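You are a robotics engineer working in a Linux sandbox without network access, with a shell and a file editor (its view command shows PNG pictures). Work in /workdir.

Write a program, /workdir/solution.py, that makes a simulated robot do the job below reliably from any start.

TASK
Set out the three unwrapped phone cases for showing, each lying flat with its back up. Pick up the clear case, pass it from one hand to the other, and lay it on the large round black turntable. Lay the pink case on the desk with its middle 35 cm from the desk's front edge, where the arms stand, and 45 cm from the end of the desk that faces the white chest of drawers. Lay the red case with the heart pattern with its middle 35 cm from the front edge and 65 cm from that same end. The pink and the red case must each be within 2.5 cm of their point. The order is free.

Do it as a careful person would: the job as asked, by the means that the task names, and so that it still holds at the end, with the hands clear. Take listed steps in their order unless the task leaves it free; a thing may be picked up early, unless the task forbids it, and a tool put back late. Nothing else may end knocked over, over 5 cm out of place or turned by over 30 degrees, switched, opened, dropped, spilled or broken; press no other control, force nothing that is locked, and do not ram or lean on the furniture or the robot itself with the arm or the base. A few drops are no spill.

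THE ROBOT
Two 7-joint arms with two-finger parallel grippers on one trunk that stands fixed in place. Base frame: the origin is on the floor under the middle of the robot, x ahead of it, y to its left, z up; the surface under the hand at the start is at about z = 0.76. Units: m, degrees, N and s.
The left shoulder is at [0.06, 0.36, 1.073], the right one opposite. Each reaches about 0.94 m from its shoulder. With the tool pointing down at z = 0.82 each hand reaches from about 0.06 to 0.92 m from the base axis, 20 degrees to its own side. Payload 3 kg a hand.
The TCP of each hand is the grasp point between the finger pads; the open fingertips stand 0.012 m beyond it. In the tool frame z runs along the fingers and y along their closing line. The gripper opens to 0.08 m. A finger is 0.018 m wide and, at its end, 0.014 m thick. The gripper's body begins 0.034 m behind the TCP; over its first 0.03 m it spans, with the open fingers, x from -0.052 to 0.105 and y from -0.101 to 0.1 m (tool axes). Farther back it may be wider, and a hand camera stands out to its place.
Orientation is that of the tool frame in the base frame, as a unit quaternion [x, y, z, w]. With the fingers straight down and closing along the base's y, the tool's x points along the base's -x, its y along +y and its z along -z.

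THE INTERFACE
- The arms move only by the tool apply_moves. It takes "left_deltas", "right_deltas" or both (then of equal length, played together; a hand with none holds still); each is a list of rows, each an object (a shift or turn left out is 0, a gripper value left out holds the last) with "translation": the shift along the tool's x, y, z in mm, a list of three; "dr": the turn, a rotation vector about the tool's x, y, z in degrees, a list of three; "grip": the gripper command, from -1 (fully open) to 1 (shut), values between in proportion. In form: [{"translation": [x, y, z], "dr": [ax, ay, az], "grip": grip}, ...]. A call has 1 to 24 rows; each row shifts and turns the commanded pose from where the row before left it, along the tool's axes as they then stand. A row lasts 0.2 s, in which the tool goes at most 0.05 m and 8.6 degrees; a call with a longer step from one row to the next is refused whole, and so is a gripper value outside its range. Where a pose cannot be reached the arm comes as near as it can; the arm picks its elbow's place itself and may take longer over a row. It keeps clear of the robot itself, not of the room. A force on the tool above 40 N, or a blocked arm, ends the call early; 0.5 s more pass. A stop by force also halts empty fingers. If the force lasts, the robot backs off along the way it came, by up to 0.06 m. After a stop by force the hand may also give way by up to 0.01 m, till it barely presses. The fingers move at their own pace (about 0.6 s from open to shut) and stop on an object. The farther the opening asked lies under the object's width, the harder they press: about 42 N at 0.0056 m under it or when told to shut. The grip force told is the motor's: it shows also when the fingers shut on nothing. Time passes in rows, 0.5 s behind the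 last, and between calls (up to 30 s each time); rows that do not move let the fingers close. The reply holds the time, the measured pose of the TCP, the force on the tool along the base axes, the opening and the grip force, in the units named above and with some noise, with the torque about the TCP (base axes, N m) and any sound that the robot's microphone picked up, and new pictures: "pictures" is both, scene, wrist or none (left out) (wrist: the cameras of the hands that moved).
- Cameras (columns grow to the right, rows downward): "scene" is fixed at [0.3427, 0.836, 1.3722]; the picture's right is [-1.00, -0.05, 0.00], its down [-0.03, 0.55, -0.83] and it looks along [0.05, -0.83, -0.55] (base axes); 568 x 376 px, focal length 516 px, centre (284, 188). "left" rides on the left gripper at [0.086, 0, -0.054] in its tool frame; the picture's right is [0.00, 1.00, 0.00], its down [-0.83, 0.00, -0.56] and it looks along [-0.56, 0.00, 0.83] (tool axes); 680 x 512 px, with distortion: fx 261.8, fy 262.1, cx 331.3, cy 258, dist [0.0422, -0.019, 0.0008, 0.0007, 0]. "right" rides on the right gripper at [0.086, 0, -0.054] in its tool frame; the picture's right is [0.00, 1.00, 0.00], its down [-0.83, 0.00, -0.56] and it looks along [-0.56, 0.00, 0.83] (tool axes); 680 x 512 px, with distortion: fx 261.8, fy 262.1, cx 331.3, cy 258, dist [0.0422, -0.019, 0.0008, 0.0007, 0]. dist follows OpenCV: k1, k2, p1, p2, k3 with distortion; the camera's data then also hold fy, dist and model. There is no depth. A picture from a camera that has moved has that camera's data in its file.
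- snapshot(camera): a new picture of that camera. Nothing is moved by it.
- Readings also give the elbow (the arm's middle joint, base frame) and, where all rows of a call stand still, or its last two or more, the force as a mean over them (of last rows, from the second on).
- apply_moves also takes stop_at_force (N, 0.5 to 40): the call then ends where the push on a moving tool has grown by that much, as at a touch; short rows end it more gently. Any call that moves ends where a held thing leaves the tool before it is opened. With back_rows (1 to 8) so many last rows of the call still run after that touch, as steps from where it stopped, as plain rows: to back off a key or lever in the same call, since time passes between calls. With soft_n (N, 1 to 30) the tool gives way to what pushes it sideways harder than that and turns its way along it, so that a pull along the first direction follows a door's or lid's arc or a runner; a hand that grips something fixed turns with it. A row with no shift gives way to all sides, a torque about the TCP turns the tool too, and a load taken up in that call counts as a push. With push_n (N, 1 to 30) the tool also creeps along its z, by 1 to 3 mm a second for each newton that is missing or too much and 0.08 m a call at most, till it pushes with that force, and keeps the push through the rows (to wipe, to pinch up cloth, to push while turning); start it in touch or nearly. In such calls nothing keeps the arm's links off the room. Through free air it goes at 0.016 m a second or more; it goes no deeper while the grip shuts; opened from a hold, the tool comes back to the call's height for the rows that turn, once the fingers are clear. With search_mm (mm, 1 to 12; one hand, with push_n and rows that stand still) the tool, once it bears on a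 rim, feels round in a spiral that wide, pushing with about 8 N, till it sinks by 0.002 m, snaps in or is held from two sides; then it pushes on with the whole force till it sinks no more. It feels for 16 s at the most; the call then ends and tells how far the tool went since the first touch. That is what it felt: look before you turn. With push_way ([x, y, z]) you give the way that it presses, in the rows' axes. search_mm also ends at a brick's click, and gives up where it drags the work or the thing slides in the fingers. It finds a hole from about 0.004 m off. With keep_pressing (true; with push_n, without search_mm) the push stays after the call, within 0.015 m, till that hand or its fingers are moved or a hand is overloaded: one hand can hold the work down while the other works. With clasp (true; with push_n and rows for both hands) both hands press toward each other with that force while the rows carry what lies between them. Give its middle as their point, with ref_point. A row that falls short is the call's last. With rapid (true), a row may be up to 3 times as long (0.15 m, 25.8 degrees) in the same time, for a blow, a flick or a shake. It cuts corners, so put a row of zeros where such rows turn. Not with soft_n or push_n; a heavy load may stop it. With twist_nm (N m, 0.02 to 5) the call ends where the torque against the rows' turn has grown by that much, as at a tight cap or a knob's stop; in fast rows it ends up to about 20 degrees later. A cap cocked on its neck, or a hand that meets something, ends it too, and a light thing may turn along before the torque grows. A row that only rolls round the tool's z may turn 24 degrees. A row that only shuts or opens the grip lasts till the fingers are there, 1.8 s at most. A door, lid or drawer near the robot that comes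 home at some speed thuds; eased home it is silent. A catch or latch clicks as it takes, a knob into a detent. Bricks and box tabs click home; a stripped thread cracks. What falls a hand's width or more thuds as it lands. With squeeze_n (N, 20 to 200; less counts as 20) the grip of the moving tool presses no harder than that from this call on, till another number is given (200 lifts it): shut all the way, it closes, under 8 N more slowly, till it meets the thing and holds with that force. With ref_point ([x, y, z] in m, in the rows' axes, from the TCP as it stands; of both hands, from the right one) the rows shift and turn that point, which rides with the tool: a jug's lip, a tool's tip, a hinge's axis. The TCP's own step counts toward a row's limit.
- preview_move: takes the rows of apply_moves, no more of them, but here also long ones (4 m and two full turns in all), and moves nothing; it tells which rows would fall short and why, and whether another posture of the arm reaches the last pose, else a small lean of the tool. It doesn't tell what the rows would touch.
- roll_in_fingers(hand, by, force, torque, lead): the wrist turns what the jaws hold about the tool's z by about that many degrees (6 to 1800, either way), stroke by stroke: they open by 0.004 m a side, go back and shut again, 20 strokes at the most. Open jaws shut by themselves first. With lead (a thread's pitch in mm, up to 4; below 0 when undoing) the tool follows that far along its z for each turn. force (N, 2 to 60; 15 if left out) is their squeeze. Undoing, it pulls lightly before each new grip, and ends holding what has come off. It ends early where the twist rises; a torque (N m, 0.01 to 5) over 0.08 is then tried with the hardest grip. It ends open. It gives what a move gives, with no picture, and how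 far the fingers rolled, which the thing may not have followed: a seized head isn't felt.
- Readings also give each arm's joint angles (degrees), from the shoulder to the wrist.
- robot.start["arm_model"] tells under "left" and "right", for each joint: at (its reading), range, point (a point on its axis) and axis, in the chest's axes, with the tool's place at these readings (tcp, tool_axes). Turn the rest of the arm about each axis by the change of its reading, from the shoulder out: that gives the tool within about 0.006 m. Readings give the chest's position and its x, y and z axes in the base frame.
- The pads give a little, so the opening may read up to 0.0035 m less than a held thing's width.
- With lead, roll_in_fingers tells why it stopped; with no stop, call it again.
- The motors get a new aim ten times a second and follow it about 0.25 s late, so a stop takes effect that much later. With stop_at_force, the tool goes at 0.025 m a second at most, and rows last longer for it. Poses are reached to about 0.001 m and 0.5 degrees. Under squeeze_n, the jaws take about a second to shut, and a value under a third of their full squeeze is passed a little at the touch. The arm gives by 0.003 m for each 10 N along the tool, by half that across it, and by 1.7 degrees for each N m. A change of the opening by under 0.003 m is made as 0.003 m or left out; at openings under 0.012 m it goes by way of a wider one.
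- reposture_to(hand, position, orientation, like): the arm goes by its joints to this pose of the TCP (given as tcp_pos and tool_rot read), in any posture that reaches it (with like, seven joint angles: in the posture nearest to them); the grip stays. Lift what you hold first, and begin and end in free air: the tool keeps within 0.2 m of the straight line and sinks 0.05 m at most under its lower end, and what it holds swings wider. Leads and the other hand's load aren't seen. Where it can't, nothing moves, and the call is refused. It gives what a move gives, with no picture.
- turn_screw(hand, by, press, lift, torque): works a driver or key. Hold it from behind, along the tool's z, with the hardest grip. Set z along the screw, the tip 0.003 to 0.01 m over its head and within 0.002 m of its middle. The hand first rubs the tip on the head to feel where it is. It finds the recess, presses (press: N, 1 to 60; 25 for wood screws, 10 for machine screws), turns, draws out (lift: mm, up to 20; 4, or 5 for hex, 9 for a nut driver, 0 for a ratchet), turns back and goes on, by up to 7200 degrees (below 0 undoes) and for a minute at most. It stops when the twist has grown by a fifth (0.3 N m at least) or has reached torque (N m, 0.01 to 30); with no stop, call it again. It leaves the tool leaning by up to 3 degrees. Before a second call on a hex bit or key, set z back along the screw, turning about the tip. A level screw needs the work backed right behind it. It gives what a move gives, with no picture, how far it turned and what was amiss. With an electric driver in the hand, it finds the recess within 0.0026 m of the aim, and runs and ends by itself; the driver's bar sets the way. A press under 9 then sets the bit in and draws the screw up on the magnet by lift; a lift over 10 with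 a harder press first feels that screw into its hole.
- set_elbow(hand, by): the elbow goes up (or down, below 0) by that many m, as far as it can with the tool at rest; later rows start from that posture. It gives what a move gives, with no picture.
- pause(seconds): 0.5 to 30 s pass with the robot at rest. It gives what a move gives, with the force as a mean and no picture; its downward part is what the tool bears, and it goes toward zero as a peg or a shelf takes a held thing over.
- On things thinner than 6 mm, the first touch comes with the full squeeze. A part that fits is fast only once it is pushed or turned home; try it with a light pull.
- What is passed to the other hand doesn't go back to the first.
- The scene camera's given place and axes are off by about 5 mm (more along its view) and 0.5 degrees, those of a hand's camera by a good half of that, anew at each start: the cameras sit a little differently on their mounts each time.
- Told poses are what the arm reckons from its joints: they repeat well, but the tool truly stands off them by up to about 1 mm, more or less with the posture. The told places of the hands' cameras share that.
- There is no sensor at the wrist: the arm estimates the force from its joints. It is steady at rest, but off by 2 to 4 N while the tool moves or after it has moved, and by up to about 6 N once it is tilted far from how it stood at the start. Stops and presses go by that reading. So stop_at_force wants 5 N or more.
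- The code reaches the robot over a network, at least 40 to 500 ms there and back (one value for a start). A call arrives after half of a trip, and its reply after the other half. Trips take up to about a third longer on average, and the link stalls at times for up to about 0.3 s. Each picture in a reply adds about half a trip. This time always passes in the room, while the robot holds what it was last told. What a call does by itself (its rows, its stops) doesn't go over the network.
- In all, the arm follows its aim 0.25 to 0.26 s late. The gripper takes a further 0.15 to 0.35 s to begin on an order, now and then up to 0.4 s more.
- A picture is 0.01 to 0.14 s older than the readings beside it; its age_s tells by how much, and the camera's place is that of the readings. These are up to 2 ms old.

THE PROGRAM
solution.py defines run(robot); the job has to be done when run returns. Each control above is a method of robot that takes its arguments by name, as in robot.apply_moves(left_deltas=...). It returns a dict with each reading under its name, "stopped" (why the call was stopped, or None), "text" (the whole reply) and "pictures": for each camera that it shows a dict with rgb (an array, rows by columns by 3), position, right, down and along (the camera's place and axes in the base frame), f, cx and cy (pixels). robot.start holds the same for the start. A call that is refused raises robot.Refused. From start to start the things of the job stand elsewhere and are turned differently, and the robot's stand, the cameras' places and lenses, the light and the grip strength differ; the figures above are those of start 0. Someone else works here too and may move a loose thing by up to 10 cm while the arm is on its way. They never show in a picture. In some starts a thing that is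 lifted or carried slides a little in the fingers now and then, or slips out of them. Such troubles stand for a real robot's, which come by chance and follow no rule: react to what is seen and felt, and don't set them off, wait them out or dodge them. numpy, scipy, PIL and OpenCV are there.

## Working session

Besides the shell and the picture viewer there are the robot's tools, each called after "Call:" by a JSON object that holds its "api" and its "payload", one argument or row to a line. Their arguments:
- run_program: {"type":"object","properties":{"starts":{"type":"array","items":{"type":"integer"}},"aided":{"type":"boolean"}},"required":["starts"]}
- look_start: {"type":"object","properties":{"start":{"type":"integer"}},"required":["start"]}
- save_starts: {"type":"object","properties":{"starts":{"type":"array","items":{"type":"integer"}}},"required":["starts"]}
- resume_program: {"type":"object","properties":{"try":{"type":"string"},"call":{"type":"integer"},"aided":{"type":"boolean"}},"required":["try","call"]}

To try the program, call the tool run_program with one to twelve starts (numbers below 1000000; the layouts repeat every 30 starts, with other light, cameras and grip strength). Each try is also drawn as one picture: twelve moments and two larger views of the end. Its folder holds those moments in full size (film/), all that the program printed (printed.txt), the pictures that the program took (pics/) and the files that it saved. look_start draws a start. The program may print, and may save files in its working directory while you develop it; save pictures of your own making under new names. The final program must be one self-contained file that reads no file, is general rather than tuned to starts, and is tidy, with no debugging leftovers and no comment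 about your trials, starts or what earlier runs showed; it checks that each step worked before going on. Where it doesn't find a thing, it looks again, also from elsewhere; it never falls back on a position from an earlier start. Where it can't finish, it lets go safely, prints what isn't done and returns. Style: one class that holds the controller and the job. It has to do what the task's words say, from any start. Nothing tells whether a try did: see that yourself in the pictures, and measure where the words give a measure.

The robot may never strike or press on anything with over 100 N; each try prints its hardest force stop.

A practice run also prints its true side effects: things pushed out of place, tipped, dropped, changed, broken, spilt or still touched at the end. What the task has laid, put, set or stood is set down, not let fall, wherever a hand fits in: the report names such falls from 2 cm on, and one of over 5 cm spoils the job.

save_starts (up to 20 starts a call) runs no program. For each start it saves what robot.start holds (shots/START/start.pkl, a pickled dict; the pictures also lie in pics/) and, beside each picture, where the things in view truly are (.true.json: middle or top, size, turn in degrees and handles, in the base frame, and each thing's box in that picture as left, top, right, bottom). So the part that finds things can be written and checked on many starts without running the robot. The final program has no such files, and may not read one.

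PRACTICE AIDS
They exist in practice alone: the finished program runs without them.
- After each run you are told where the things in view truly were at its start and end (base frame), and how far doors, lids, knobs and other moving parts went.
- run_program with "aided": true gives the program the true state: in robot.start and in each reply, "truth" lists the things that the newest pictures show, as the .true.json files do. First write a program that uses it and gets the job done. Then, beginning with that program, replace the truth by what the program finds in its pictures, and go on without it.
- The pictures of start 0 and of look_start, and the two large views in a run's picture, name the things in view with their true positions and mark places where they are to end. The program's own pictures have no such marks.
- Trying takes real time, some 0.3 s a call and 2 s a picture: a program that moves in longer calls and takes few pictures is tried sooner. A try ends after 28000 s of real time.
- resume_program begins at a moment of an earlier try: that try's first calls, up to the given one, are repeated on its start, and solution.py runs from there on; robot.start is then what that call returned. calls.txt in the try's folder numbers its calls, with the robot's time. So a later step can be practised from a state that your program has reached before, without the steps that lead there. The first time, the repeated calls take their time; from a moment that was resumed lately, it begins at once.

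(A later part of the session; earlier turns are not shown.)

```bash
cd /workdir; cat dev/final.py
```

```text
"""Sets out the three phone cases, backs up: the clear one on the turntable, by way of both hands,
and the pink and the red one on their points of the desk.

A case is wider than the jaws open, so it is lifted by the bridge between its camera hole and its
end: one finger goes into the hole, the other stays outside. The hand cameras find a case by
fitting its outline and its hole to the steps of colour in a picture.

A pose is a pair (position, axes), with the axes as columns. The pose of a case has its origin in
the middle of its rim, x towards the camera hole and z out of its back. Units: m, degrees, N.
"""
import cv2
import numpy as np
from scipy.spatial.transform import Rotation

X, Y, UP = np.eye(3)
SPOKES = np.array([(np.cos(a), np.sin(a), 0.0) for a in np.radians(np.arange(0, 360, 15))])

# The job: metres from the desk's front edge and from its end by the chest of drawers.
NAMES = ("clear", "pink", "red")
POINTS = {"pink": (0.35, 0.45), "red": (0.35, 0.65)}
TOLERANCE = 0.012
TRIES = 7

# The things.
DESK = 0.760
PLATTER = DESK + 0.039
PLATTER_RADIUS = 0.0825
CASE_HALF = np.array([0.0745, 0.043])
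CASE_HEIGHT = 0.012
HOLE = np.array([0.052, -0.0055])
HOLE_HALF = np.array([0.00725, 0.0125])

# How they look: the step in (log R/G, log B/G, log light) from the ground to the case's back, how
# far that step may stray, and the (inset, height) profile of the edge that makes it.
OPAQUE_WALL = [(0.0, 0.0), (0.0, 0.007), (0.0015, 0.0102), (0.005, 0.012)]
CLEAR_WALL = [(0.0057, 0.011)]
HOLE_WALL = [(0.0, 0.012), (0.0, 0.011)]
LOOKS = {
    "pink": ((0.63, 0.32, 0.0), (0.2, 0.2, 2.0), OPAQUE_WALL),
    "red": ((0.85, -0.13, 0.0), (0.25, 0.25, 2.5), OPAQUE_WALL),
    "clear": ((-0.018, 0.032, 0.0), (0.035, 0.035, 0.8), CLEAR_WALL),
    "clear on black": ((0.0, 0.0, 0.5), (0.15, 0.15, 0.2), CLEAR_WALL),
}

# The robot.
SIGN = {"left": 1, "right": -1}
OTHER = {"left": "right", "right": "left"}
SHOULDER = np.array([0.06, 0.36])
CAMERA = np.array([0.086, 0.0, -0.054])
CAMERA_TILT = 34.0
FULL_OPENING = 0.08
# Edges of a dark finger pad in the tool frame, with y counted from the pad's face.
PAD_EDGES = np.array([
    [(0.0084, 0.0010, 0.0096), (0.0084, 0.0080, 0.0096)],
    [(0.0084, 0.0093, 0.0076), (0.0084, 0.0093, -0.0064)],
    [(0.0064, 0.0082, -0.0055), (-0.0076, 0.0082, -0.0055)],
    [(-0.0087, 0.0075, -0.0055), (-0.0087, 0.0020, -0.0055)],
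])
FACING_POSTURE = [35, 15, -13, 138, 97, 58, -58]
LOOKOUTS = [("right", 0.47, -0.22), ("left", 0.47, 0.22), ("right", 0.6, -0.3), ("left", 0.6, 0.1),
            ("right", 0.42, -0.05), ("left", 0.5, 0.42)]

# The grips.
ENTRY_OPENING = 0.022
BRIDGE_OPENING = 0.0118
BRIDGE_HELD = 0.0127
RELEASE_OPENING = 0.019
TAKING_OPENING = 0.056
ENTRY_LEAN = 20.0
BRIDGE = np.array([0.067, -0.0055, 0.0145])
CORNER = np.array([-0.073, 0.037, 0.006])


def unit(vector):
    return vector / np.linalg.norm(vector)


def wrap(angle):
    return (angle + 180) % 360 - 180


def bearing(vector):
    return np.degrees(np.arctan2(vector[1], vector[0]))


def turn(axis, angle):
    return Rotation.from_rotvec(np.radians(angle) * np.asarray(axis, float)).as_matrix()


def sloped(heading, slope=0.0):
    """Axes of a case whose hole end points along the heading and dips by the slope."""
    return turn(UP, heading) @ turn(Y, slope)


def tool_axes(along, closing):
    return np.column_stack([np.cross(closing, along), closing, along])


def compose(outer, inner):
    return outer[0] + outer[1] @ inner[0], outer[1] @ inner[1]


def inverse(pose):
    return -pose[1].T @ pose[0], pose[1].T


def shifted(pose, shift):
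    return pose[0] + shift, pose[1]


def placed(point, target, axes):
    """The pose with these axes that brings a point of its own frame to the target."""
    return target - axes @ point, axes


def distance(a, b):
    """How far two poses are apart, in metres and in degrees."""
    return np.linalg.norm(a[0] - b[0]), np.degrees(Rotation.from_matrix(a[1].T @ b[1]).magnitude())


def near(a, b, metres, degrees):
    return bool(np.all(np.less(distance(a, b), (metres, degrees))))


def box_edges(half, corner, count):
    """Points on the straight sides of a rounded rectangle, and their outward normals."""
    normals = np.array([[1.0, 0.0], [0.0, 1.0], [-1.0, 0.0], [0.0, -1.0]])
    along = np.linspace(-1, 1, count)[:, None]
    points = [normal * half + along * np.abs(normal[::-1]) * (half - corner) for normal in normals]
    return np.concatenate(points), np.repeat(normals, count, axis=0)


def lattice(span, count):
    steps = [np.linspace(-reach, reach, count) for reach in span]
    return np.stack(np.meshgrid(*steps), -1).reshape(-1, len(span))


def climb(score, start, span):
    """Coarse-to-fine search for the best score(trials, spacing) within the span of the start."""
    best, span = np.array(start, float), np.array(span, float)
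    while span[0] > 0.0003:
        trials = best + lattice(span, 7)
        best = trials[score(trials, span[0] / 3).argmax()]
        span /= 2.5
    return best


class CaseDisplay:
    """The controller and the job."""

    def __init__(self, robot):
        self.robot = robot
        self.state = robot.start
        self.mount = {hand: CAMERA for hand in SIGN}
        self.desk = None
        self.turntable = None
        self.cases = {}
        self.held = None
        self.passed = False
        self.attempt = 0
        self.choice = None
        self.fell_short = []

    # ---- Moving ----

    def pose(self, hand):
        axes = Rotation.from_quat(self.state[f"{hand}_tool_rot"]).as_matrix()
        return np.array(self.state[f"{hand}_tcp_pos"], float), axes

    def opening(self, hand):
        return self.state[f"{hand}_gripper_width"]

    def rows(self, hand, path, step, angle):
        """Cuts a path of tool poses into rows of at most that step and angle."""
        rows = []
        for (start, axes), (end, end_axes) in zip([self.pose(hand)] + path, path):
            rotation = Rotation.from_matrix(axes.T @ end_axes).as_rotvec(degrees=True)
            count = int(max(np.linalg.norm(end - start) / step, np.linalg.norm(rotation) / angle)) + 1
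            for k in range(count):
                now = axes @ Rotation.from_rotvec(rotation * k / count, degrees=True).as_matrix()
                rows.append({"translation": (1000 * now.T @ (end - start) / count).tolist(),
                             "dr": (rotation / count).tolist()})
        return rows

    def apply(self, hand, rows, **options):
        self.state = self.robot.apply_moves(**{f"{hand}_deltas": rows}, **options)
        return self.state["stopped"]

    def move(self, hand, *path, step=0.04, angle=8.0):
        """Follows the path through free air and makes sure that the tool got there."""
        rows = self.rows(hand, list(path), step, angle)
        for first in range(0, len(rows), 24):
            stop = self.apply(hand, rows[first:first + 24])
            if stop:
                raise RuntimeError(stop)
        if not near(self.pose(hand), path[-1], 0.005, 3.0):
            self.fell_short.append(self.choice)
            raise RuntimeError(f"the {hand} hand fell short of its aim")

    def feel(self, hand, pose, force=5.0, step=0.0015):
        """Goes slowly towards the pose until it touches something; tells whether it did."""
        return bool(self.apply(hand, self.rows(hand, [pose], step, 8.0)[:24], stop_at_force=force))

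    def rise(self, hand, height, step=0.04):
        lift = height - self.pose(hand)[0][2]
        if lift > 0.002:
            self.apply(hand, self.rows(hand, [shifted(self.pose(hand), lift * UP)], step, 8.0))

    def withdraw(self, hand):
        """Draws the fingers straight back, if they are down among the things."""
        position, axes = self.pose(hand)
        if position[2] < DESK + 0.13:
            self.apply(hand, self.rows(hand, [(position - 0.04 * axes[:, 2], axes)], 0.009, 8.0))

    def jaws(self, hand, opening):
        self.apply(hand, [{"grip": 1 - 2 * opening / FULL_OPENING}])
        return self.opening(hand)

    def in_reach(self, hand, path):
        reply = self.robot.preview_move(**{f"{hand}_deltas": self.rows(hand, path, 10.0, 400.0)})
        return "every row is in reach" in reply["text"]

    @staticmethod
    def posture(hand, pose):
        """Rough joint angles of the elbow-up posture for a tool that points down."""
        sign = SIGN[hand]
        azimuth = bearing(pose[0][:2] - SHOULDER * (1, sign))
        roll = wrap(sign * (bearing(pose[1][:, 1]) - 90 - azimuth) + 45) - 45
        return [-sign * azimuth, 10, 0, 140, 0, 35, roll]

    def travel(self, hand, pose, posture=None):
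        """Takes an empty hand to the pose by its joints, well above the desk."""
        if near(self.pose(hand), pose, 0.002, 1.0):
            return
        self.rise(hand, 0.98)
        self.state = self.robot.reposture_to(
            hand=hand, position=pose[0].tolist(),
            orientation=Rotation.from_matrix(pose[1]).as_quat().tolist(),
            like=[float(joint) for joint in posture or self.posture(hand, pose)])
        if self.state["stopped"] or not near(self.pose(hand), pose, 0.01, 5.0):
            raise RuntimeError(f"the {hand} arm did not get through")

    def park(self, hand):
        self.travel(hand, (np.array([0.52, 0.42 * SIGN[hand], 1.08]), tool_axes(-UP, Y)))

    # ---- Seeing ----

    def look(self, hand):
        self.apply(hand, [{"translation": [0, 0, 0]}], pictures="wrist")
        return self.view(hand)

    def look_down(self, hand, x, y, height=1.1):
        """Takes a picture with the camera pointing straight down."""
        self.park(OTHER[hand])
        self.travel(hand, (np.array([x, y, height]), tool_axes(-UP, Y) @ turn(Y, CAMERA_TILT)))
        return self.look(hand)

    def view(self, hand):
        """The newest picture of that hand as log colours, with the hand itself blanked out."""
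        picture = self.state["pictures"][hand]
        position, axes = self.pose(hand)
        view = dict(picture, position=position + axes @ self.mount[hand],
                    axes=np.column_stack([picture["right"], picture["down"], picture["along"]]))
        red, green, blue = cv2.split(np.log(picture["rgb"].astype(np.float32) + 12))
        light = (red + green + blue) / 3
        colour = cv2.GaussianBlur(cv2.merge([red - green, blue - green, light]), (0, 0), 1.0)
        finger = np.array([(x, y + self.opening(hand) / 2, z) for x in (-0.011, 0.012)
                           for y, z in [(-0.001, 0.013), (0.016, 0.013), (0.0, -0.034), (0.026, -0.034)]])
        body = np.array([(x, y, -0.034) for x in (-0.01, 0.019) for y in (-0.08, 0.0, 0.08)])
        for part in (finger, finger * (1, -1, 1), body):
            outline = cv2.convexHull(self.pixels(view, position + part @ axes.T)).astype(np.int32)
            cv2.fillConvexPoly(colour, outline, (np.nan,) * 3)
        colour[max(outline[..., 1].min(), 0) + 15:] = np.nan
        return dict(view, colour=colour, light=light)

    @staticmethod
    def pixels(view, points):
        x, y, depth = np.moveaxis((points - view["position"]) @ view["axes"], -1, 0)
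        x, y = x / np.maximum(depth, 1e-4), y / np.maximum(depth, 1e-4)
        k1, k2, p1, p2, k3 = view["dist"]
        square = np.minimum(x * x + y * y, 3.0)
        gain = 1 + square * (k1 + square * (k2 + square * k3))
        column = view["cx"] + view["f"] * (x * gain + 2 * p1 * x * y + p2 * (square + 2 * x * x))
        row = view["cy"] + view["fy"] * (y * gain + p1 * (square + 2 * y * y) + 2 * p2 * x * y)
        return np.clip(np.stack([column, row], -1), -5000, 5000).astype(np.float32)

    @staticmethod
    def sample(image, pixels):
        values = cv2.remap(image, pixels.reshape(len(pixels), -1, 2), None, cv2.INTER_LINEAR,
                           borderValue=(np.nan,) * 4)
        return values.reshape(pixels.shape[:-1] + image.shape[2:])

    def steps(self, view, image, inside, outside):
        return (self.sample(image, self.pixels(view, inside))
                - self.sample(image, self.pixels(view, outside)))

    def top_view(self, view, image, height, cell=0.0025):
        """The picture as a map of the level plane at that height, and the place of each cell."""
        xs, ys = np.arange(0.05, 1.0, cell), np.arange(-0.85, 0.7, cell)
        places = np.stack(np.broadcast_arrays(xs[:, None], ys, height), -1)
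        return self.sample(image, self.pixels(view, places)), places

    def measure_camera(self, hand, view):
        """Finds where the camera sits on its mount from the outline of the finger pads."""
        position, axes = self.pose(hand)
        light = cv2.GaussianBlur(view["light"], (0, 0), 0.7)
        ends = PAD_EDGES + Y * self.opening(hand) / 2
        ends = np.concatenate([ends, ends[:, ::-1] * (1, -1, 1)])
        points = ends[:, :1] + (ends[:, 1:] - ends[:, :1]) * np.linspace(0, 1, 8)[:, None]

        def score(shifts, _spacing=None):
            pixels = self.pixels(view, position + (points - shifts[:, None, None]) @ axes.T)
            along = pixels[:, :, -1:] - pixels[:, :, :1]
            across = along[..., ::-1] * np.float32([1.2, -1.2]) / np.linalg.norm(along, axis=-1, keepdims=True)
            steps = self.sample(light, pixels + across) - self.sample(light, pixels - across)
            return np.nan_to_num(np.tanh(steps / 0.8)).mean(axis=(1, 2))

        trials = lattice([0.011] * 3, 27)
        shift = climb(score, trials[score(trials).argmax()], [0.001] * 3)
        if score(shift[None])[0] < 0.4:
            return False
        self.mount[hand] = self.mount[hand] + shift
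        return True

    def measure_desk(self, view):
        """Finds the desk's corner between the front edge and the end by the chest of drawers."""
        top, places = self.top_view(view, view["colour"], DESK)
        below = (np.abs(places - view["position"])[..., :2] < (0.1, 0.2)).all(-1)
        bare = (np.abs(top - np.nanmedian(top[below], axis=0)) < (0.12, 0.12, 0.8)).all(-1)
        bare = cv2.morphologyEx(bare.astype(np.uint8), cv2.MORPH_OPEN, np.ones((5, 5), np.uint8))

        def border(region, axis):
            """Where the largest bare patch of the region begins along that axis of the map."""
            _, labels, stats, _ = cv2.connectedComponentsWithStats(bare * region, connectivity=4)
            patch = labels == np.argmax(stats[:, cv2.CC_STAT_AREA] * (np.arange(len(stats)) > 0))
            patch, seen, where = (np.swapaxes(a, 0, axis) for a in (patch, np.isfinite(top[..., 0]), places))
            first, lines = patch.argmax(0), np.arange(patch.shape[1])
            return ((where[first, lines] + where[first - 1, lines]) / 2)[(first > 3) & seen[first - 3, lines]]

        front = border(True, 0)
        front = front[np.abs(front[:, 0] - np.median(front[:, 0])) < 0.02] if len(front) else front
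        if len(front) < 100:
            return False
        dx, dy, x, y = cv2.fitLine(front[:, :2].astype(np.float32), cv2.DIST_WELSCH, 0.003, 0, 0).ravel()
< truncated lines 346-463 >
...(self.look_down(*lookout), name)
            if case is not None:
                self.cases[name] = case
                return True
        return False

    def look_at_turntable(self):
        position = self.turntable + (-0.07, 0.0, 0.17)
        self.park("left")
        self.travel("right", (position, tool_axes(-UP, Y)))
        return self.look("right")

    def survey(self):
        """Measures both cameras, the desk and the turntable, and notes where the cases lie."""
        measured = set()
        for hand, x, y in LOOKOUTS:
            view = self.look_down(hand, x, y)
            if hand not in measured and self.measure_camera(hand, view):
                measured.add(hand)
                view = self.view(hand)
            if self.desk is None and hand == "right":
                self.measure_desk(view)
            for name in NAMES:
                case = None if name in self.cases else self.search(view, name)
                if case is not None:
                    self.cases[name] = case
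            if len(measured) == 2 and self.desk is not None and len(self.cases) == 3:
                break
        if self.desk is None:
            raise RuntimeError("the desk's edges were not found")
        for hand, y in (("right", -0.25), ("right", -0.05), ("right", -0.42), ("left", 0.2)):
            self.park(OTHER[hand])
            self.travel(hand, (np.array([0.6, y, 1.03]), tool_axes(-UP, Y)))
            if self.measure_turntable(self.look(hand)):
                return
        raise RuntimeError("the turntable was not found")

    # ---- Handling ----

    @staticmethod
    def bridge_grip(side):
        """The tool's pose on a case held by its bridge; the side tells which finger is in the hole."""
        return BRIDGE, tool_axes(-UP, -side * X)

    @staticmethod
    def corner_grip():
        """The tool's pose on a case held by the faces of a corner at its lower end."""
        return CORNER, tool_axes(X, UP)

    @staticmethod
    def entry(case, side):
        """Gives the tool's pose for a place of the finger's heel over the hole and a lean."""
        heel = np.array([0.0, side * (ENTRY_OPENING / 2 + 0.014), 0.012])

        def tool(drag, height, lean):
            spot = np.array([HOLE[0] - 0.0015 - drag, HOLE[1], CASE_HEIGHT + height])
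            return compose(case, placed(heel, spot, turn(Y, -lean) @ tool_axes(-UP, -side * X)))

        return tool

    def carry_path(self, hand, grip, start, stops):
        """Tool poses that take a case through the stops, turning the way that the wrist allows."""
        path = []
        for (position, axes), stop in zip([start] + stops, stops):
            before, after = (self.posture(hand, compose(pose, grip)) for pose in ((position, axes), stop))
            yaw = SIGN[hand] * (after[6] - before[6] - after[0] + before[0])
            rest = Rotation.from_matrix(axes.T @ turn(UP, -yaw) @ stop[1]).as_rotvec()
            for part in np.linspace(0, 1, int(abs(yaw) // 45) + 2)[1:]:
                turned = turn(UP, yaw * part) @ axes @ Rotation.from_rotvec(rest * part).as_matrix()
                path.append(compose((position + part * (stop[0] - position), turned), grip))
        return path

    def approach(self, hands, case, stops):
        """Brings a hand over the case that can both take it and carry it through the stops."""
        def awkwardness(choice):
            hand, side = choice
            wrist = (case[0] - 0.025 * case[1][:, 0])[:2] - SHOULDER * (1, SIGN[hand])
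            rolls = [self.posture(hand, compose(pose, self.bridge_grip(side)))[6] for pose in (case, stops[0])]
            twist = max(120, *(abs(roll + 45) for roll in rolls)) + side * SIGN[hand] / 2
            return self.fell_short.count(choice), np.linalg.norm(wrist) < 0.34, hands.index(hand), twist

        lifted = shifted(case, 0.03 * UP)
        for hand, side in sorted([(hand, side) for hand in hands for side in (1, -1)], key=awkwardness):
            tool, grip = self.entry(case, side), self.bridge_grip(side)
            self.choice = hand, side
            self.park(OTHER[hand])
            try:
                self.travel(hand, tool(0, 0.18, 0))
            except self.robot.Refused:
                continue
            path = [tool(0, 0.11, 0), tool(0, 0, ENTRY_LEAN), tool(0.01, 0, ENTRY_LEAN),
                    compose(case, grip), compose(lifted, grip)]
            if self.in_reach(hand, path + self.carry_path(hand, grip, lifted, stops)):
                return self.choice
        return None

    def grip_bridge(self, hand, tool, case):
        """Wedges the leaning finger into the hole, rights it, and closes on the bridge."""
        self.move(hand, tool(0, 0.003, ENTRY_LEAN), step=0.012)
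        if not self.feel(hand, tool(0, -0.007, ENTRY_LEAN)):
            raise RuntimeError("the finger did not meet it")
        height = self.pose(hand)[0][2] - tool(0, 0, ENTRY_LEAN)[0][2] + 0.0011
        path = [tool(0, height, ENTRY_LEAN)]
        path += [tool(0.01 + 0.0008 * k, height, ENTRY_LEAN * (1 - k / 5)) for k in range(6)]
        self.move(hand, *path, step=0.003, angle=4.1)
        bottom = case[0][2] + BRIDGE[2]
        self.feel(hand, (np.append(path[-1][0][:2], bottom), path[-1][1]))
        if self.pose(hand)[0][2] > bottom + 0.004:
            raise RuntimeError("the finger did not go into its hole")
        if not BRIDGE_HELD < self.jaws(hand, BRIDGE_OPENING) < 0.016:
            self.jaws(hand, RELEASE_OPENING)
            raise RuntimeError("the jaws did not catch it")

    def pick(self, name, hands, stops):
        """Picks a case up by its bridge and carries it through the stops.

        Gives the hand and its grip, or None if none of the hands can reach.
        """
        expected = self.cases[name]
        choice = self.approach(hands, expected, stops)
        if choice is None:
            return None
        hand, side = choice
        self.jaws(hand, ENTRY_OPENING)
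        other_view = self.attempt % 3
        self.move(hand, self.entry(expected, side)(0.02 * other_view, 0.11 + 0.015 * other_view, 0))
        case = self.search(self.look(hand), name, expected[0], 0.02, least=0.45)
        if case is None or not near(case, expected, 0.025, 12.0):
            raise RuntimeError("it is not where it was seen before")
        tool, grip = self.entry(case, side), self.bridge_grip(side)
        self.move(hand, tool(0, 0.05, 0), tool(0, 0.04, ENTRY_LEAN), tool(0, 0.028, ENTRY_LEAN),
                  step=0.025, angle=4.1)
        again, quality = self.fit(self.look(hand), name, case)
        if self.attempt < 3 and not (quality > 0.35 and near(again, case, 0.005, 4.0)):
            raise RuntimeError("it is no longer under the finger")
        self.grip_bridge(hand, tool, case)

        origin = compose(self.pose(hand), inverse(grip))
        self.held = hand, lambda: self.set_down(hand, grip, origin)
        lifted = shifted(origin, 0.03 * UP)
        self.move(hand, compose(lifted, grip), step=0.01)
        self.move(hand, *self.carry_path(hand, grip, lifted, stops), step=0.03)
        self.check_hold(hand)
        return hand, grip

    def holds(self, hand):
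        return self.state[f"{hand}_grasp_force"] > 5 and self.opening(hand) > 0.008

    def check_hold(self, hand):
        if not self.holds(hand):
            raise RuntimeError("it slipped from the fingers")

    def set_down(self, hand, grip, goal):
        """Takes a case that is held by its bridge to the goal, lowers it and draws the finger out."""
        case, above = compose(self.pose(hand), inverse(grip)), shifted(goal, 0.03 * UP)
        if not near(case, above, 0.01, 3.0):
            self.move(hand, *self.carry_path(hand, grip, case, [above]), step=0.03)
        self.move(hand, compose(shifted(goal, 0.012 * UP), grip), step=0.01)
        self.feel(hand, compose(goal, grip), force=6.0, step=0.004)
        self.jaws(hand, RELEASE_OPENING)
        self.held = None
        self.withdraw(hand)

    def lay(self, name, hands, goal):
        """Picks a case up with one of these hands and lays it at the goal."""
        taken = self.pick(name, hands, [shifted(goal, 0.03 * UP)])
        if taken is None:
            raise RuntimeError("it is out of reach")
        self.set_down(*taken, goal)
        self.cases[name] = goal

    def pass_clear_case(self):
        """The left hand picks the clear case up, and the right one takes it over by a corner."""
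        below = np.array([(self.desk[0] + 0.33 * self.desk[1][:, 0])[0], 0.0, DESK]), sloped(90)
        offered = below[0] + 0.07 * UP, sloped(90, 28)
        if self.pick("clear", ["left"], [shifted(below, 0.03 * UP), offered]) is None:
            self.lay("clear", ["right"], below)
            raise RuntimeError("it had to be brought within reach of the left hand")
        along, _, back = offered[1].T
        taking = shifted(compose(offered, self.corner_grip()), 0.004 * back)
        self.travel("right", shifted(taking, 0.08 * UP - 0.1 * along), FACING_POSTURE)
        self.jaws("right", TAKING_OPENING)
        self.move("right", shifted(taking, -0.05 * along))
        self.check_hold("left")
        self.move("right", taking, step=0.012)
        if not 0.009 < self.jaws("right", 0.0) < 0.014:
            self.jaws("right", TAKING_OPENING)
            raise RuntimeError("the right hand missed it")
        self.jaws("left", RELEASE_OPENING)
        self.held = "right", lambda: self.lower_by_corner(below)
        self.passed = True
        del self.cases["clear"]
        self.withdraw("left")
        self.move("left", shifted(self.pose("left"), 0.06 * UP + 0.04 * Y))
        self.park("left")
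        self.check_hold("right")

    def lower_by_corner(self, goal):
        """Rests the far end of the case at the goal, then lets its corner down on the lower finger."""
        far_end, corner = CASE_HALF[0] * X, np.array([-CASE_HALF[0], CORNER[1], 0.0])
        heading = bearing(goal[1][:, 0])

        def tilted(slope):
            return placed(far_end, goal[0] + goal[1] @ far_end, sloped(heading, slope))

        def under_corner(slope, pitch):
            position, axes = tilted(slope)
            pad = np.array([0.0, -FULL_OPENING / 2, corner[0] - CORNER[0]])
            return placed(pad, position + axes @ corner, sloped(heading, pitch) @ self.corner_grip()[1])

        self.move("right", shifted(compose(tilted(27), self.corner_grip()), 0.003 * UP), step=0.008)
        self.jaws("right", FULL_OPENING / 2)
        self.jaws("right", FULL_OPENING)
        self.held = None
        self.move("right", under_corner(7, 33), under_corner(4, 55), step=0.005, angle=3.0)
        self.feel("right", shifted(under_corner(0, 55), -0.008 * UP), force=6.0, step=0.003)
        self.move("right", shifted(self.pose("right"), 0.022 * goal[1] @ unit(corner)), step=0.004)
        self.rise("right", goal[0][2] + 0.08, step=0.015)

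    def lay_clear_case(self):
        """Passes the clear case and lays it on the turntable; once passed, it stays with the right hand."""
        if self.passed:
            self.lay("clear", ["right"], (self.turntable, sloped(90)))
            del self.cases["clear"]
            return
        self.pass_clear_case()
        # The held corner is to overhang the platter, so that the finger under it can get out.
        axes = sloped(42)
        overhang = 0.019 * axes @ unit(CORNER * (1, 1, 0))
        over = compose((self.turntable + overhang + 0.065 * UP, axes @ turn(Y, 27)), self.corner_grip())
        self.move("right", shifted(self.pose("right"), 0.02 * UP), over, step=0.03)
        self.measure_turntable(self.look("right"))
        self.check_hold("right")
        self.lower_by_corner((self.turntable + overhang, axes))

    def let_go(self):
        """Sets down whatever is still held and takes both hands away from the desk."""
        holder, put_back = self.held or (None, None)
        for hand in sorted(SIGN, key=lambda hand: hand == holder):
            if hand == holder and self.holds(hand):
                put_back()
            self.withdraw(hand)
            self.park(hand)
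        self.held = None

    # ---- The job ----

    def goal(self, name):
        return compose(self.desk, (np.array([*POINTS[name], 0.0]), np.eye(3)))

    def is_done(self, name):
        """Looks whether that case lies where it belongs, back up."""
        if name == "clear":
            return self.passed and self.search_turntable(self.look_at_turntable()) is not None
        return self.find(name) and np.linalg.norm(self.cases[name][0] - self.goal(name)[0]) < TOLERANCE

    def is_blocked(self, name):
        """Whether another case lies on that one's point."""
        if name not in POINTS:
            return False
        position, axes = self.goal(name)
        rim = box_edges(CASE_HALF, 0.0, 8)[0] @ np.eye(2, 3)
        others = [case[0] + rim @ case[1].T for other, case in self.cases.items() if other != name]
        return any((np.abs((points - position) @ axes)[:, :2] < CASE_HALF + 0.015).all(1).any()
                   for points in others)

    def set_out(self, name):
        """Takes one case to its place, beginning anew after each setback; tells whether it is there."""
        self.fell_short = []
        for self.attempt in range(TRIES):
            try:
                if (self.attempt or name not in self.cases) and not self.find(name):
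                    print(f"The {name} case is nowhere to be seen lying back up.")
                    return False
                if name == "clear":
                    self.lay_clear_case()
                else:
                    hands = ["left", "right"] if self.cases[name][0][1] > 0 else ["right", "left"]
                    self.lay(name, hands, self.goal(name))
                if self.is_done(name):
                    return True
                print(f"The {name} case does not lie right yet.")
            except (RuntimeError, self.robot.Refused) as setback:
                print(f"The {name} case: {setback}.")
                self.let_go()
        return False

    def run(self):
        done, waiting = set(), list(NAMES)
        try:
            self.survey()
            for _ in range(3):
                while waiting:
                    name = min(waiting, key=self.is_blocked)
                    waiting.remove(name)
                    if self.set_out(name):
                        done.add(name)
                waiting = [name for name in NAMES if name in done and not self.is_done(name)]
                done.difference_update(waiting)
                if not waiting:
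                    break
            self.let_go()
        except (RuntimeError, self.robot.Refused) as problem:
            print(f"Stopped: {problem}.")
        undone = [name for name in NAMES if name not in done]
        print(f"Not set out: {', '.join(undone)}." if undone else "All three cases are set out.")


def run(robot):
    CaseDisplay(robot).run()
```

```bash
cd /workdir; cat dev/wrap.py; cat dev/mk.sh; cat dev/summ.py; ls runs | tail -20
```

```text
import pickle,traceback
TN={'pink':'pink argyle phone case','red':'red heart phone case','clear':'clear argyle phone case','tt':'turntable','desk':'desk'}
class Dev(CaseDisplay):
    def __init__(s,robot):
        super().__init__(robot); s.shots=[]; s.T={}; s.maxf=0; s.name=None
    def log(s,*a):
        open('log.txt','a').write(' '.join(str(x) for x in (f"[{s.state['clock']:.0f}]",)+a)+'\n')
    def q(s,h): return np.round(s.state[h+'_joint angles']).astype(int).tolist()
    def apply(s,h,rows,**o):
        st=super().apply(h,rows,**o)
        if st: s.log(' stop',h,np.round(s.pose(h)[0],4),s.state[h+'_ft_force'],st[:90],'|',sys._getframe(2).f_code.co_name)
        return st
    def look(s,h):
        v=super().look(h); tag=sys._getframe(1).f_code.co_name+' '+str(s.name)
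        tr=s.state.get('truth') or []
        for t in tr: s.T[t['name']]=t
        s.shots.append(dict(tag=tag,cam=h,pic=dict(s.state['pictures'][h]),truth=tr,tool=s.pose(h),width=s.opening(h),mount=s.mount[h]))
        t=next((t for t in tr if t['name']==TN.get(s.name)),None)
        s.log('look',len(s.shots)-1,tag,h,t and (t['centre'],t['yaw']+90,t['tilt']))
        return v
    def fit(s,*a,**k):
        r=super().fit(*a,**k)
        if sys._getframe(1).f_code.co_name=='pick': s.log(' near',round(r[1],2),np.round(distance(r[0],a[2]),4))
        else: s.fits.append(r[1])
        return r
    def search(s,v,look,*a,**k):
        s.fits=[]; r=super().search(v,look,*a,**k)
        s.log(' search',look,np.round(sorted(s.fits)[-2:],2),r and (np.round(r[0],4),round(bearing(r[1][:,0]),1)))
        return r
    def measure_turntable(s,v):
        r=super().measure_turntable(v); s.log(' tt',r,np.round(s.turntable,4) if r else '',s.T.get('turntable',{}).get('top')); return r
    def approach(s,*a):
        r=super().approach(*a); s.log('approach',r,r and s.q(r[0])); return r
    def jaws(s,h,w):
        r=super().jaws(h,w); s.log(' jaws',h,w,r,s.state[h+'_grasp_force'],'z',round(s.pose(h)[0][2],4)); return r
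    def check_hold(s,h):
        s.log(' hold',h,s.opening(h),s.state[h+'_grasp_force']); super().check_hold(h)
    def set_out(s,n):
        s.name=n; return super().set_out(n)
    def is_done(s,n):
        s.name=n; return super().is_done(n)
    def let_go(s):
        s.log('let_go',repr(sys.exc_info()[1])[:150]); super().let_go()
import sys
def run(robot):
    j=Dev(robot)
    try: j.run()
    finally: pickle.dump(j.shots,open('shots.pkl','wb'))
mk(){ python3 - "${1:-/workdir/dev/wrap.py}" <<'F'
import sys
a=open('/workdir/dev/final.py').read(); a=a[:a.index('def run(robot):')]
open('/workdir/solution.py','w').write(a+open(sys.argv[1]).read())
F
}
import sys,glob,re,pickle,numpy as np
for r in sorted(glob.glob(f'/workdir/runs/{sys.argv[1]}_start*')):
    L=open(r+'/log.txt').read().split('\n')
    hov=[re.search(r'\[([\d. ]+)\]',L[i+1][6:]).group(1).split()[-1] for i,l in enumerate(L[:-1]) if ' pick ' in l and 'search' in L[i+1]]
    near=[l.split()[2] for l in L if ' near ' in l]
    stops=[l.split('|')[-1].strip() for l in L if ' stop ' in l]
    print(r.split('/')[-1],'hover',' '.join(hov),'| near',' '.join(near),'| w',' '.join(l.split()[4][3:] for l in L if 'jaws' in l and l.split()[3] in('0.0118','0.0')),'| stops',len(stops),[s for s in stops if s!='grip_bridge'])
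017_start16
017_start17
017_start18
017_start19
017_start20
017_start21
017_start22
018_start22
019_start18
020_start22
021_start22
022_start22
023_start23
023_start24
023_start25
023_start26
023_start27
023_start28
023_start29
023_start6
```

```bash
cd /workdir; sed -n 340,468p dev/final.py
```

```text
        front = border(True, 0)
        front = front[np.abs(front[:, 0] - np.median(front[:, 0])) < 0.02] if len(front) else front
        if len(front) < 100:
            return False
        dx, dy, x, y = cv2.fitLine(front[:, :2].astype(np.float32), cv2.DIST_WELSCH, 0.003, 0, 0).ravel()
        edge = np.array([x, y, DESK]), sloped(bearing(np.sign(dy) * np.array([dx, dy])) - 90)
        strip = np.abs((places - edge[0]) @ edge[1][:, 0] - 0.1) < 0.08
        end = (border(strip, 1) - edge[0]) @ edge[1][:, 1]
        if len(end) < 30 or np.median(np.abs(end - np.median(end))) > 0.004:
            return False
        self.desk = compose(edge, (np.median(end) * Y, np.eye(3)))
        return True

    def measure_turntable(self, view):
        """Finds the large black disc inside its light rim."""
        light = view["colour"][..., 2].copy()

        def steps(centres, spacing):
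            centres = np.insert(centres, 2, PLATTER, axis=1)[:, None]
            gap = max(spacing, 0.002)
            return -self.steps(view, light, centres + (PLATTER_RADIUS - gap) * SPOKES,
                               centres + (PLATTER_RADIUS + gap) * SPOKES)

        def score(centres, spacing):
            return np.nan_to_num(np.tanh(steps(centres, spacing) / 0.6)).mean(1)

        trials = view["position"][:2] + lattice([0.45, 0.45], 170)
        centre = climb(score, trials[score(trials, 0.005).argmax()], [0.006, 0.006])
        if np.mean(steps(centre[None], 0.003) > 0.35) < 0.7:
            return False
        self.turntable = np.append(centre, PLATTER)
        return True

    @staticmethod
    def likeness(look):
        """Weights that turn a step of colour into 1 if it is just the step of that look."""
        step, spread, _ = LOOKS[look]
        weights = np.divide(step, np.square(spread))
        return (weights / (weights @ step)).astype(np.float32)

    def fit(self, view, look, pose, reach=0.012, swing=5.0):
        """Slides and turns a case in its plane till its edges lie on those in the picture.

        Returns its pose and the share of its edges that the picture bears out.
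        """
        step, spread, wall = LOOKS[look]
        eye = (view["position"] - pose[0]) @ pose[1]
        rim, outward = box_edges(CASE_HALF, 0.012, 12)
        hole, inward = box_edges(HOLE_HALF, 0.004, 5)
        parts = []
        for points, normals, profile in ((rim, outward, wall), (hole + HOLE, -inward, HOLE_WALL)):
            inset, height = np.array(profile).T
            slant = ((points - eye[:2]) * normals).sum(1, keepdims=True) / (eye[2] - CASE_HEIGHT / 2)
            outmost = np.argmax(slant * height - inset, axis=1)
            parts.append(np.column_stack([points - inset[outmost, None] * normals, height[outmost], normals]))
        edges = np.concatenate(parts)
        points, normals = edges[:, :3], edges[:, 3:] @ np.eye(2, 3)
        pixel = np.linalg.norm(eye) / view["f"]

        def steps(image, moves, gap):
            turns = Rotation.from_rotvec(moves[:, 2:] * UP, degrees=True).as_matrix().swapaxes(1, 2)
            sides = [(moves * (1, 1, 0))[:, None] + (points + way * gap * normals) @ turns for way in (-1, 1)]
            return self.steps(view, image, *(pose[0] + side @ pose[1].T for side in sides))

        alike = view["colour"] @ self.likeness(look)
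        move = climb(lambda moves, spacing: np.nan_to_num(
            np.tanh(1.2 * steps(alike, moves, max(spacing, 1.5 * pixel)))).sum(1),
            np.zeros(3), [reach, reach, swing])
        found = steps(view["colour"], move[None], max(2.5 * pixel, 0.0025))[0]
        size = found @ self.likeness(look)
        stray = np.linalg.norm((found - size[:, None] * step) / spread, axis=1)
        agreed, seen = (size > 0.35) & (size < 4) & (stray < 1), np.isfinite(size)
        shares = [agreed[part].sum() / max(seen[part].sum(), 0.7 * len(part))
                  for part in np.split(np.arange(len(edges)), [len(rim)])]
        quality = 0.4 * shares[0] + 0.6 * shares[1]
        return compose(pose, (move * (1, 1, 0), turn(UP, move[2]))), quality

    def search(self, view, look, around=DESK * UP, radius=np.inf, least=0.66):
        """Looks for a case that lies back up, level with a point and within the radius of it."""
        cell, margin, height = 0.0025, 36, around[2]
        top, places = self.top_view(view, view["colour"] @ self.likeness(look), height + 0.009, cell)
        slope = np.nan_to_num(np.stack(np.gradient(cv2.GaussianBlur(top, (0, 0), 0.8)), -1))
        size = np.linalg.norm(slope, axis=-1, keepdims=True)
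        slope = np.pad(slope * np.exp(-(size / 1.2) ** 2) / (size + 0.1), [(margin, margin)] * 2 + [(0, 0)])
        points, normals = box_edges(CASE_HALF - LOOKS[look][2][0][0], 0.012, 8)
        best, headings = np.zeros(top.shape), np.zeros(top.shape)
        for heading in range(0, 180, 4):
            axes = sloped(heading)[:2, :2]
            score = np.zeros(top.shape, np.float32)
            for side, normal in zip(np.split(points, 4), normals[::8]):
                across = slope @ np.float32(axes @ normal)
                for i, j in np.rint(side @ axes.T / cell).astype(int) + margin:
                    score -= across[i:i + top.shape[0], j:j + top.shape[1]]
            headings[score > best] = heading
            best = np.maximum(best, score)
        best[np.linalg.norm(places - around, axis=-1) > radius] = -1
        fits = []
        for _ in range(6):
            i, j = np.unravel_index(best.argmax(), best.shape)
            best[max(i - 10, 0):i + 11, max(j - 10, 0):j + 11] = -1
            for flip in (0, 180):
                guess = np.append(places[i, j, :2], height), sloped(headings[i, j] + flip)
                fits.append(self.fit(view, look, guess))
        pose, quality = max(fits, key=lambda fit: fit[1])
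        return pose if quality > least else None

    def search_turntable(self, view):
        """Looks for the clear case as a grey patch on the black disc, leaving out thin gleams."""
        light = cv2.morphologyEx(cv2.GaussianBlur(view["light"], (0, 0), 1.0), cv2.MORPH_OPEN, np.ones((7, 7)))
        disc = np.full_like(light, np.nan)
        outline = self.pixels(view, self.turntable + (PLATTER_RADIUS - 0.002) * SPOKES)
        cv2.fillConvexPoly(disc, outline.astype(np.int32), 0.0)
        colour = cv2.merge([disc, disc, disc + light])
        return self.search(dict(view, colour=colour), "clear on black", self.turntable, 0.06)

    def find(self, name):
        """Finds a case on the desk: first from above where it last was, then from elsewhere."""
        lookouts = list(LOOKOUTS)
        if name in self.cases:
            x, y, _ = self.cases.pop(name)[0]
            lookouts.insert(0, ("left" if y > 0 else "right", np.clip(x + 0.06, 0.45, 0.62), y, 1.03))
        for lookout in lookouts:
            case = self.search(self.look_down(*lookout), name)
            if case is not None:
                self.cases[name] = case
                return True
        return False

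    def look_at_turntable(self):
```

```bash
cd /workdir; python3 dev/summ.py 023; for s in 23 24 25 27; do echo == $s; grep -n -B5 -A6 "let_go Runtime" runs/023_start$s/log.txt | cut -c1-190; done
```

```text
023_start23 hover 0.92 0.98 0.99 0.99 0.96 | near 0.7 0.65 0.21 0.85 0.89 | w 137 108 137 137 | stops 3 []
023_start24 hover 0.94 0.95 0.99 0.98 | near 0.08 0.81 0.9 0.85 | w 136 108 136 136 | stops 3 []
023_start25 hover 0.98 0.99 0.99 0.99 | near 0.11 0.63 0.92 0.91 | w 137 108 137 137 | stops 3 []
023_start26 hover 0.99 0.99 0.99 | near 0.59 0.93 0.9 | w 137 109 137 137 | stops 3 []
023_start27 hover 0.89 0.96 0.99 0.92 | near 0.11 0.72 0.93 0.86 | w 136 11 136 136 | stops 3 []
023_start28 hover 0.99 1. 0.98 | near 0.83 0.92 0.9 | w 137 109 137 137 | stops 4 ['set_down']
023_start29 hover 0.89 0.99 0.98 | near 0.71 0.92 0.9 | w 137 11 137 137 | stops 3 []
023_start6 hover 0.97 0.99 0.98 | near 0.84 0.92 0.9 | w 136 11 136 136 | stops 4 ['set_down']
== 23
9-[28]  jaws left 0.022 0.0223 0.0 z 0.9641
10-[30] look 3 pick clear left ([0.288, -0.03, 0.766], 0.0, 0)
11-[30]  search clear [0.32 0.92] (array([ 0.2885, -0.0285,  0.76  ]), np.float64(0.2))
12-[33] look 4 pick clear left ([0.288, -0.03, 0.766], 0.0, 0)
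13-[33]  near 0.7 [0.0008 0.248 ]
14:[37] let_go RuntimeError('the finger did not meet it')
15-[47] look 5 look_down clear right ([0.288, -0.03, 0.766], 0.0, 0)
16-[47]  search clear [0.38 0.98] (array([ 0.2896, -0.0312,  0.76  ]), np.float64(-0.9))
17-[52] approach ('left', -1) [46, 1, 6, 135, 0, 44, -38]
18-[53]  jaws left 0.022 0.0223 0.0 z 0.9642
19-[55] look 6 pick clear left ([0.288, -0.03, 0.766], 0.0, 0)
20-[55]  search clear [0.38 0.98] (array([ 0.2883, -0.0289,  0.76  ]), np.float64(0.1))
--
39-[117]  jaws left 0.022 0.0223 0.0 z 0.964
40-[119] look 10 pick pink left ([0.274, -0.151, 0.766], 0.0, 0)
41-[119]  search pink [0.39 0.99] (array([ 0.2747, -0.1504,  0.76  ]), np.float64(0.7))
42-[123] look 11 pick pink left ([0.355, -0.127, 0.766], -1.0, 0)
43-[123]  near 0.21 [0.0167 5.9227]
44:[123] let_go RuntimeError('it is no longer under the finger')
45-[132] look 12 look_down pink right ([0.355, -0.127, 0.766], -1.0, 0)
46-[132]  search pink [0.4 1. ] (array([ 0.3567, -0.1283,  0.76  ]), np.float64(-0.7))
47-[135] approach ('right', 1) [30, -10, 2, 147, 0, 42, -58]
48-[136]  jaws right 0.022 0.0223 0.0 z 0.9638
49-[138] look 13 pick pink right ([0.355, -0.127, 0.766], -1.0, 0)
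50-[138]  search pink [0.39 0.99] (array([ 0.3569, -0.1268,  0.76  ]), np.float64(-1.3))
== 24
9-[22]  jaws left 0.022 0.0224 0.1 z 0.9643
10-[24] look 3 pick clear left ([0.378, 0.085, 0.766], 187.0, 0)
11-[24]  search clear [0.32 0.94] (array([0.3764, 0.0851, 0.76  ]), np.float64(-173.2))
12-[28] look 4 pick clear left ([0.299, 0.071, 0.766], 186.0, 0)
13-[28]  near 0.08 [0.0139 3.    ]
14:[28] let_go RuntimeError('it is no longer under the finger')
15-[36] look 5 look_down clear left ([0.299, 0.071, 0.766], 186.0, 0)
16-[36]  search clear [0.52 0.92] (array([0.2988, 0.0703, 0.76  ]), np.float64(-173.8))
17-[39] approach ('left', 1) [60, -29, 1, 165, 1, 44, -23]
18-[40]  jaws left 0.022 0.0224 0.0 z 0.9644
19-[42] look 6 pick clear left ([0.299, 0.071, 0.766], 186.0, 0)
20-[42]  search clear [0.33 0.95] (array([0.2975, 0.0707, 0.76  ]), np.float64(-174.2))
== 25
9-[23]  jaws left 0.022 0.0218 0.1 z 0.9638
10-[25] look 3 pick clear left ([0.253, -0.08, 0.766], 0.0, 0)
11-[25]  search clear [0.4  0.98] (array([ 0.2537, -0.0805,  0.76  ]), np.float64(-0.4))
12-[28] look 4 pick clear left ([0.334, -0.078, 0.766], 0.0, 0)
13-[28]  near 0.11 [0.0155 1.2933]
14:[28] let_go RuntimeError('it is no longer under the finger')
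15-[38] look 5 look_down clear right ([0.334, -0.078, 0.766], 0.0, 0)
16-[38]  search clear [0.38 0.98] (array([ 0.3363, -0.0781,  0.76  ]), np.float64(0.6))
17-[43] approach ('left', -1) [50, 10, 2, 122, -1, 48, -37]
18-[44]  jaws left 0.022 0.0218 0.0 z 0.9645
19-[46] look 6 pick clear left ([0.334, -0.078, 0.766], 0.0, 0)
20-[46]  search clear [0.38 0.99] (array([ 0.3345, -0.079 ,  0.76  ]), np.float64(0.0))
== 27
9-[25]  jaws left 0.022 0.0215 0.0 z 0.9639
10-[26] look 3 pick clear left ([0.265, -0.036, 0.766], 161.0, 0)
11-[26]  search clear [0.3  0.89] (array([ 0.2649, -0.0349,  0.76  ]), np.float64(161.7))
12-[30] look 4 pick clear left ([0.317, -0.039, 0.766], 161.0, 0)
13-[30]  near 0.11 [0.0185 1.7227]
14:[30] let_go RuntimeError('it is no longer under the finger')
15-[39] look 5 look_down clear right ([0.317, -0.039, 0.766], 161.0, 0)
16-[39]  search clear [0.4 1. ] (array([ 0.3166, -0.0378,  0.76  ]), np.float64(162.2))
17-[45] approach ('left', 1) [60, -14, 4, 151, 1, 42, -45]
18-[46]  jaws left 0.022 0.0215 0.1 z 0.9631
19-[48] look 6 pick clear left ([0.317, -0.039, 0.766], 161.0, 0)
20-[48]  search clear [0.39 0.96] (array([ 0.3162, -0.0384,  0.76  ]), np.float64(161.3))
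```

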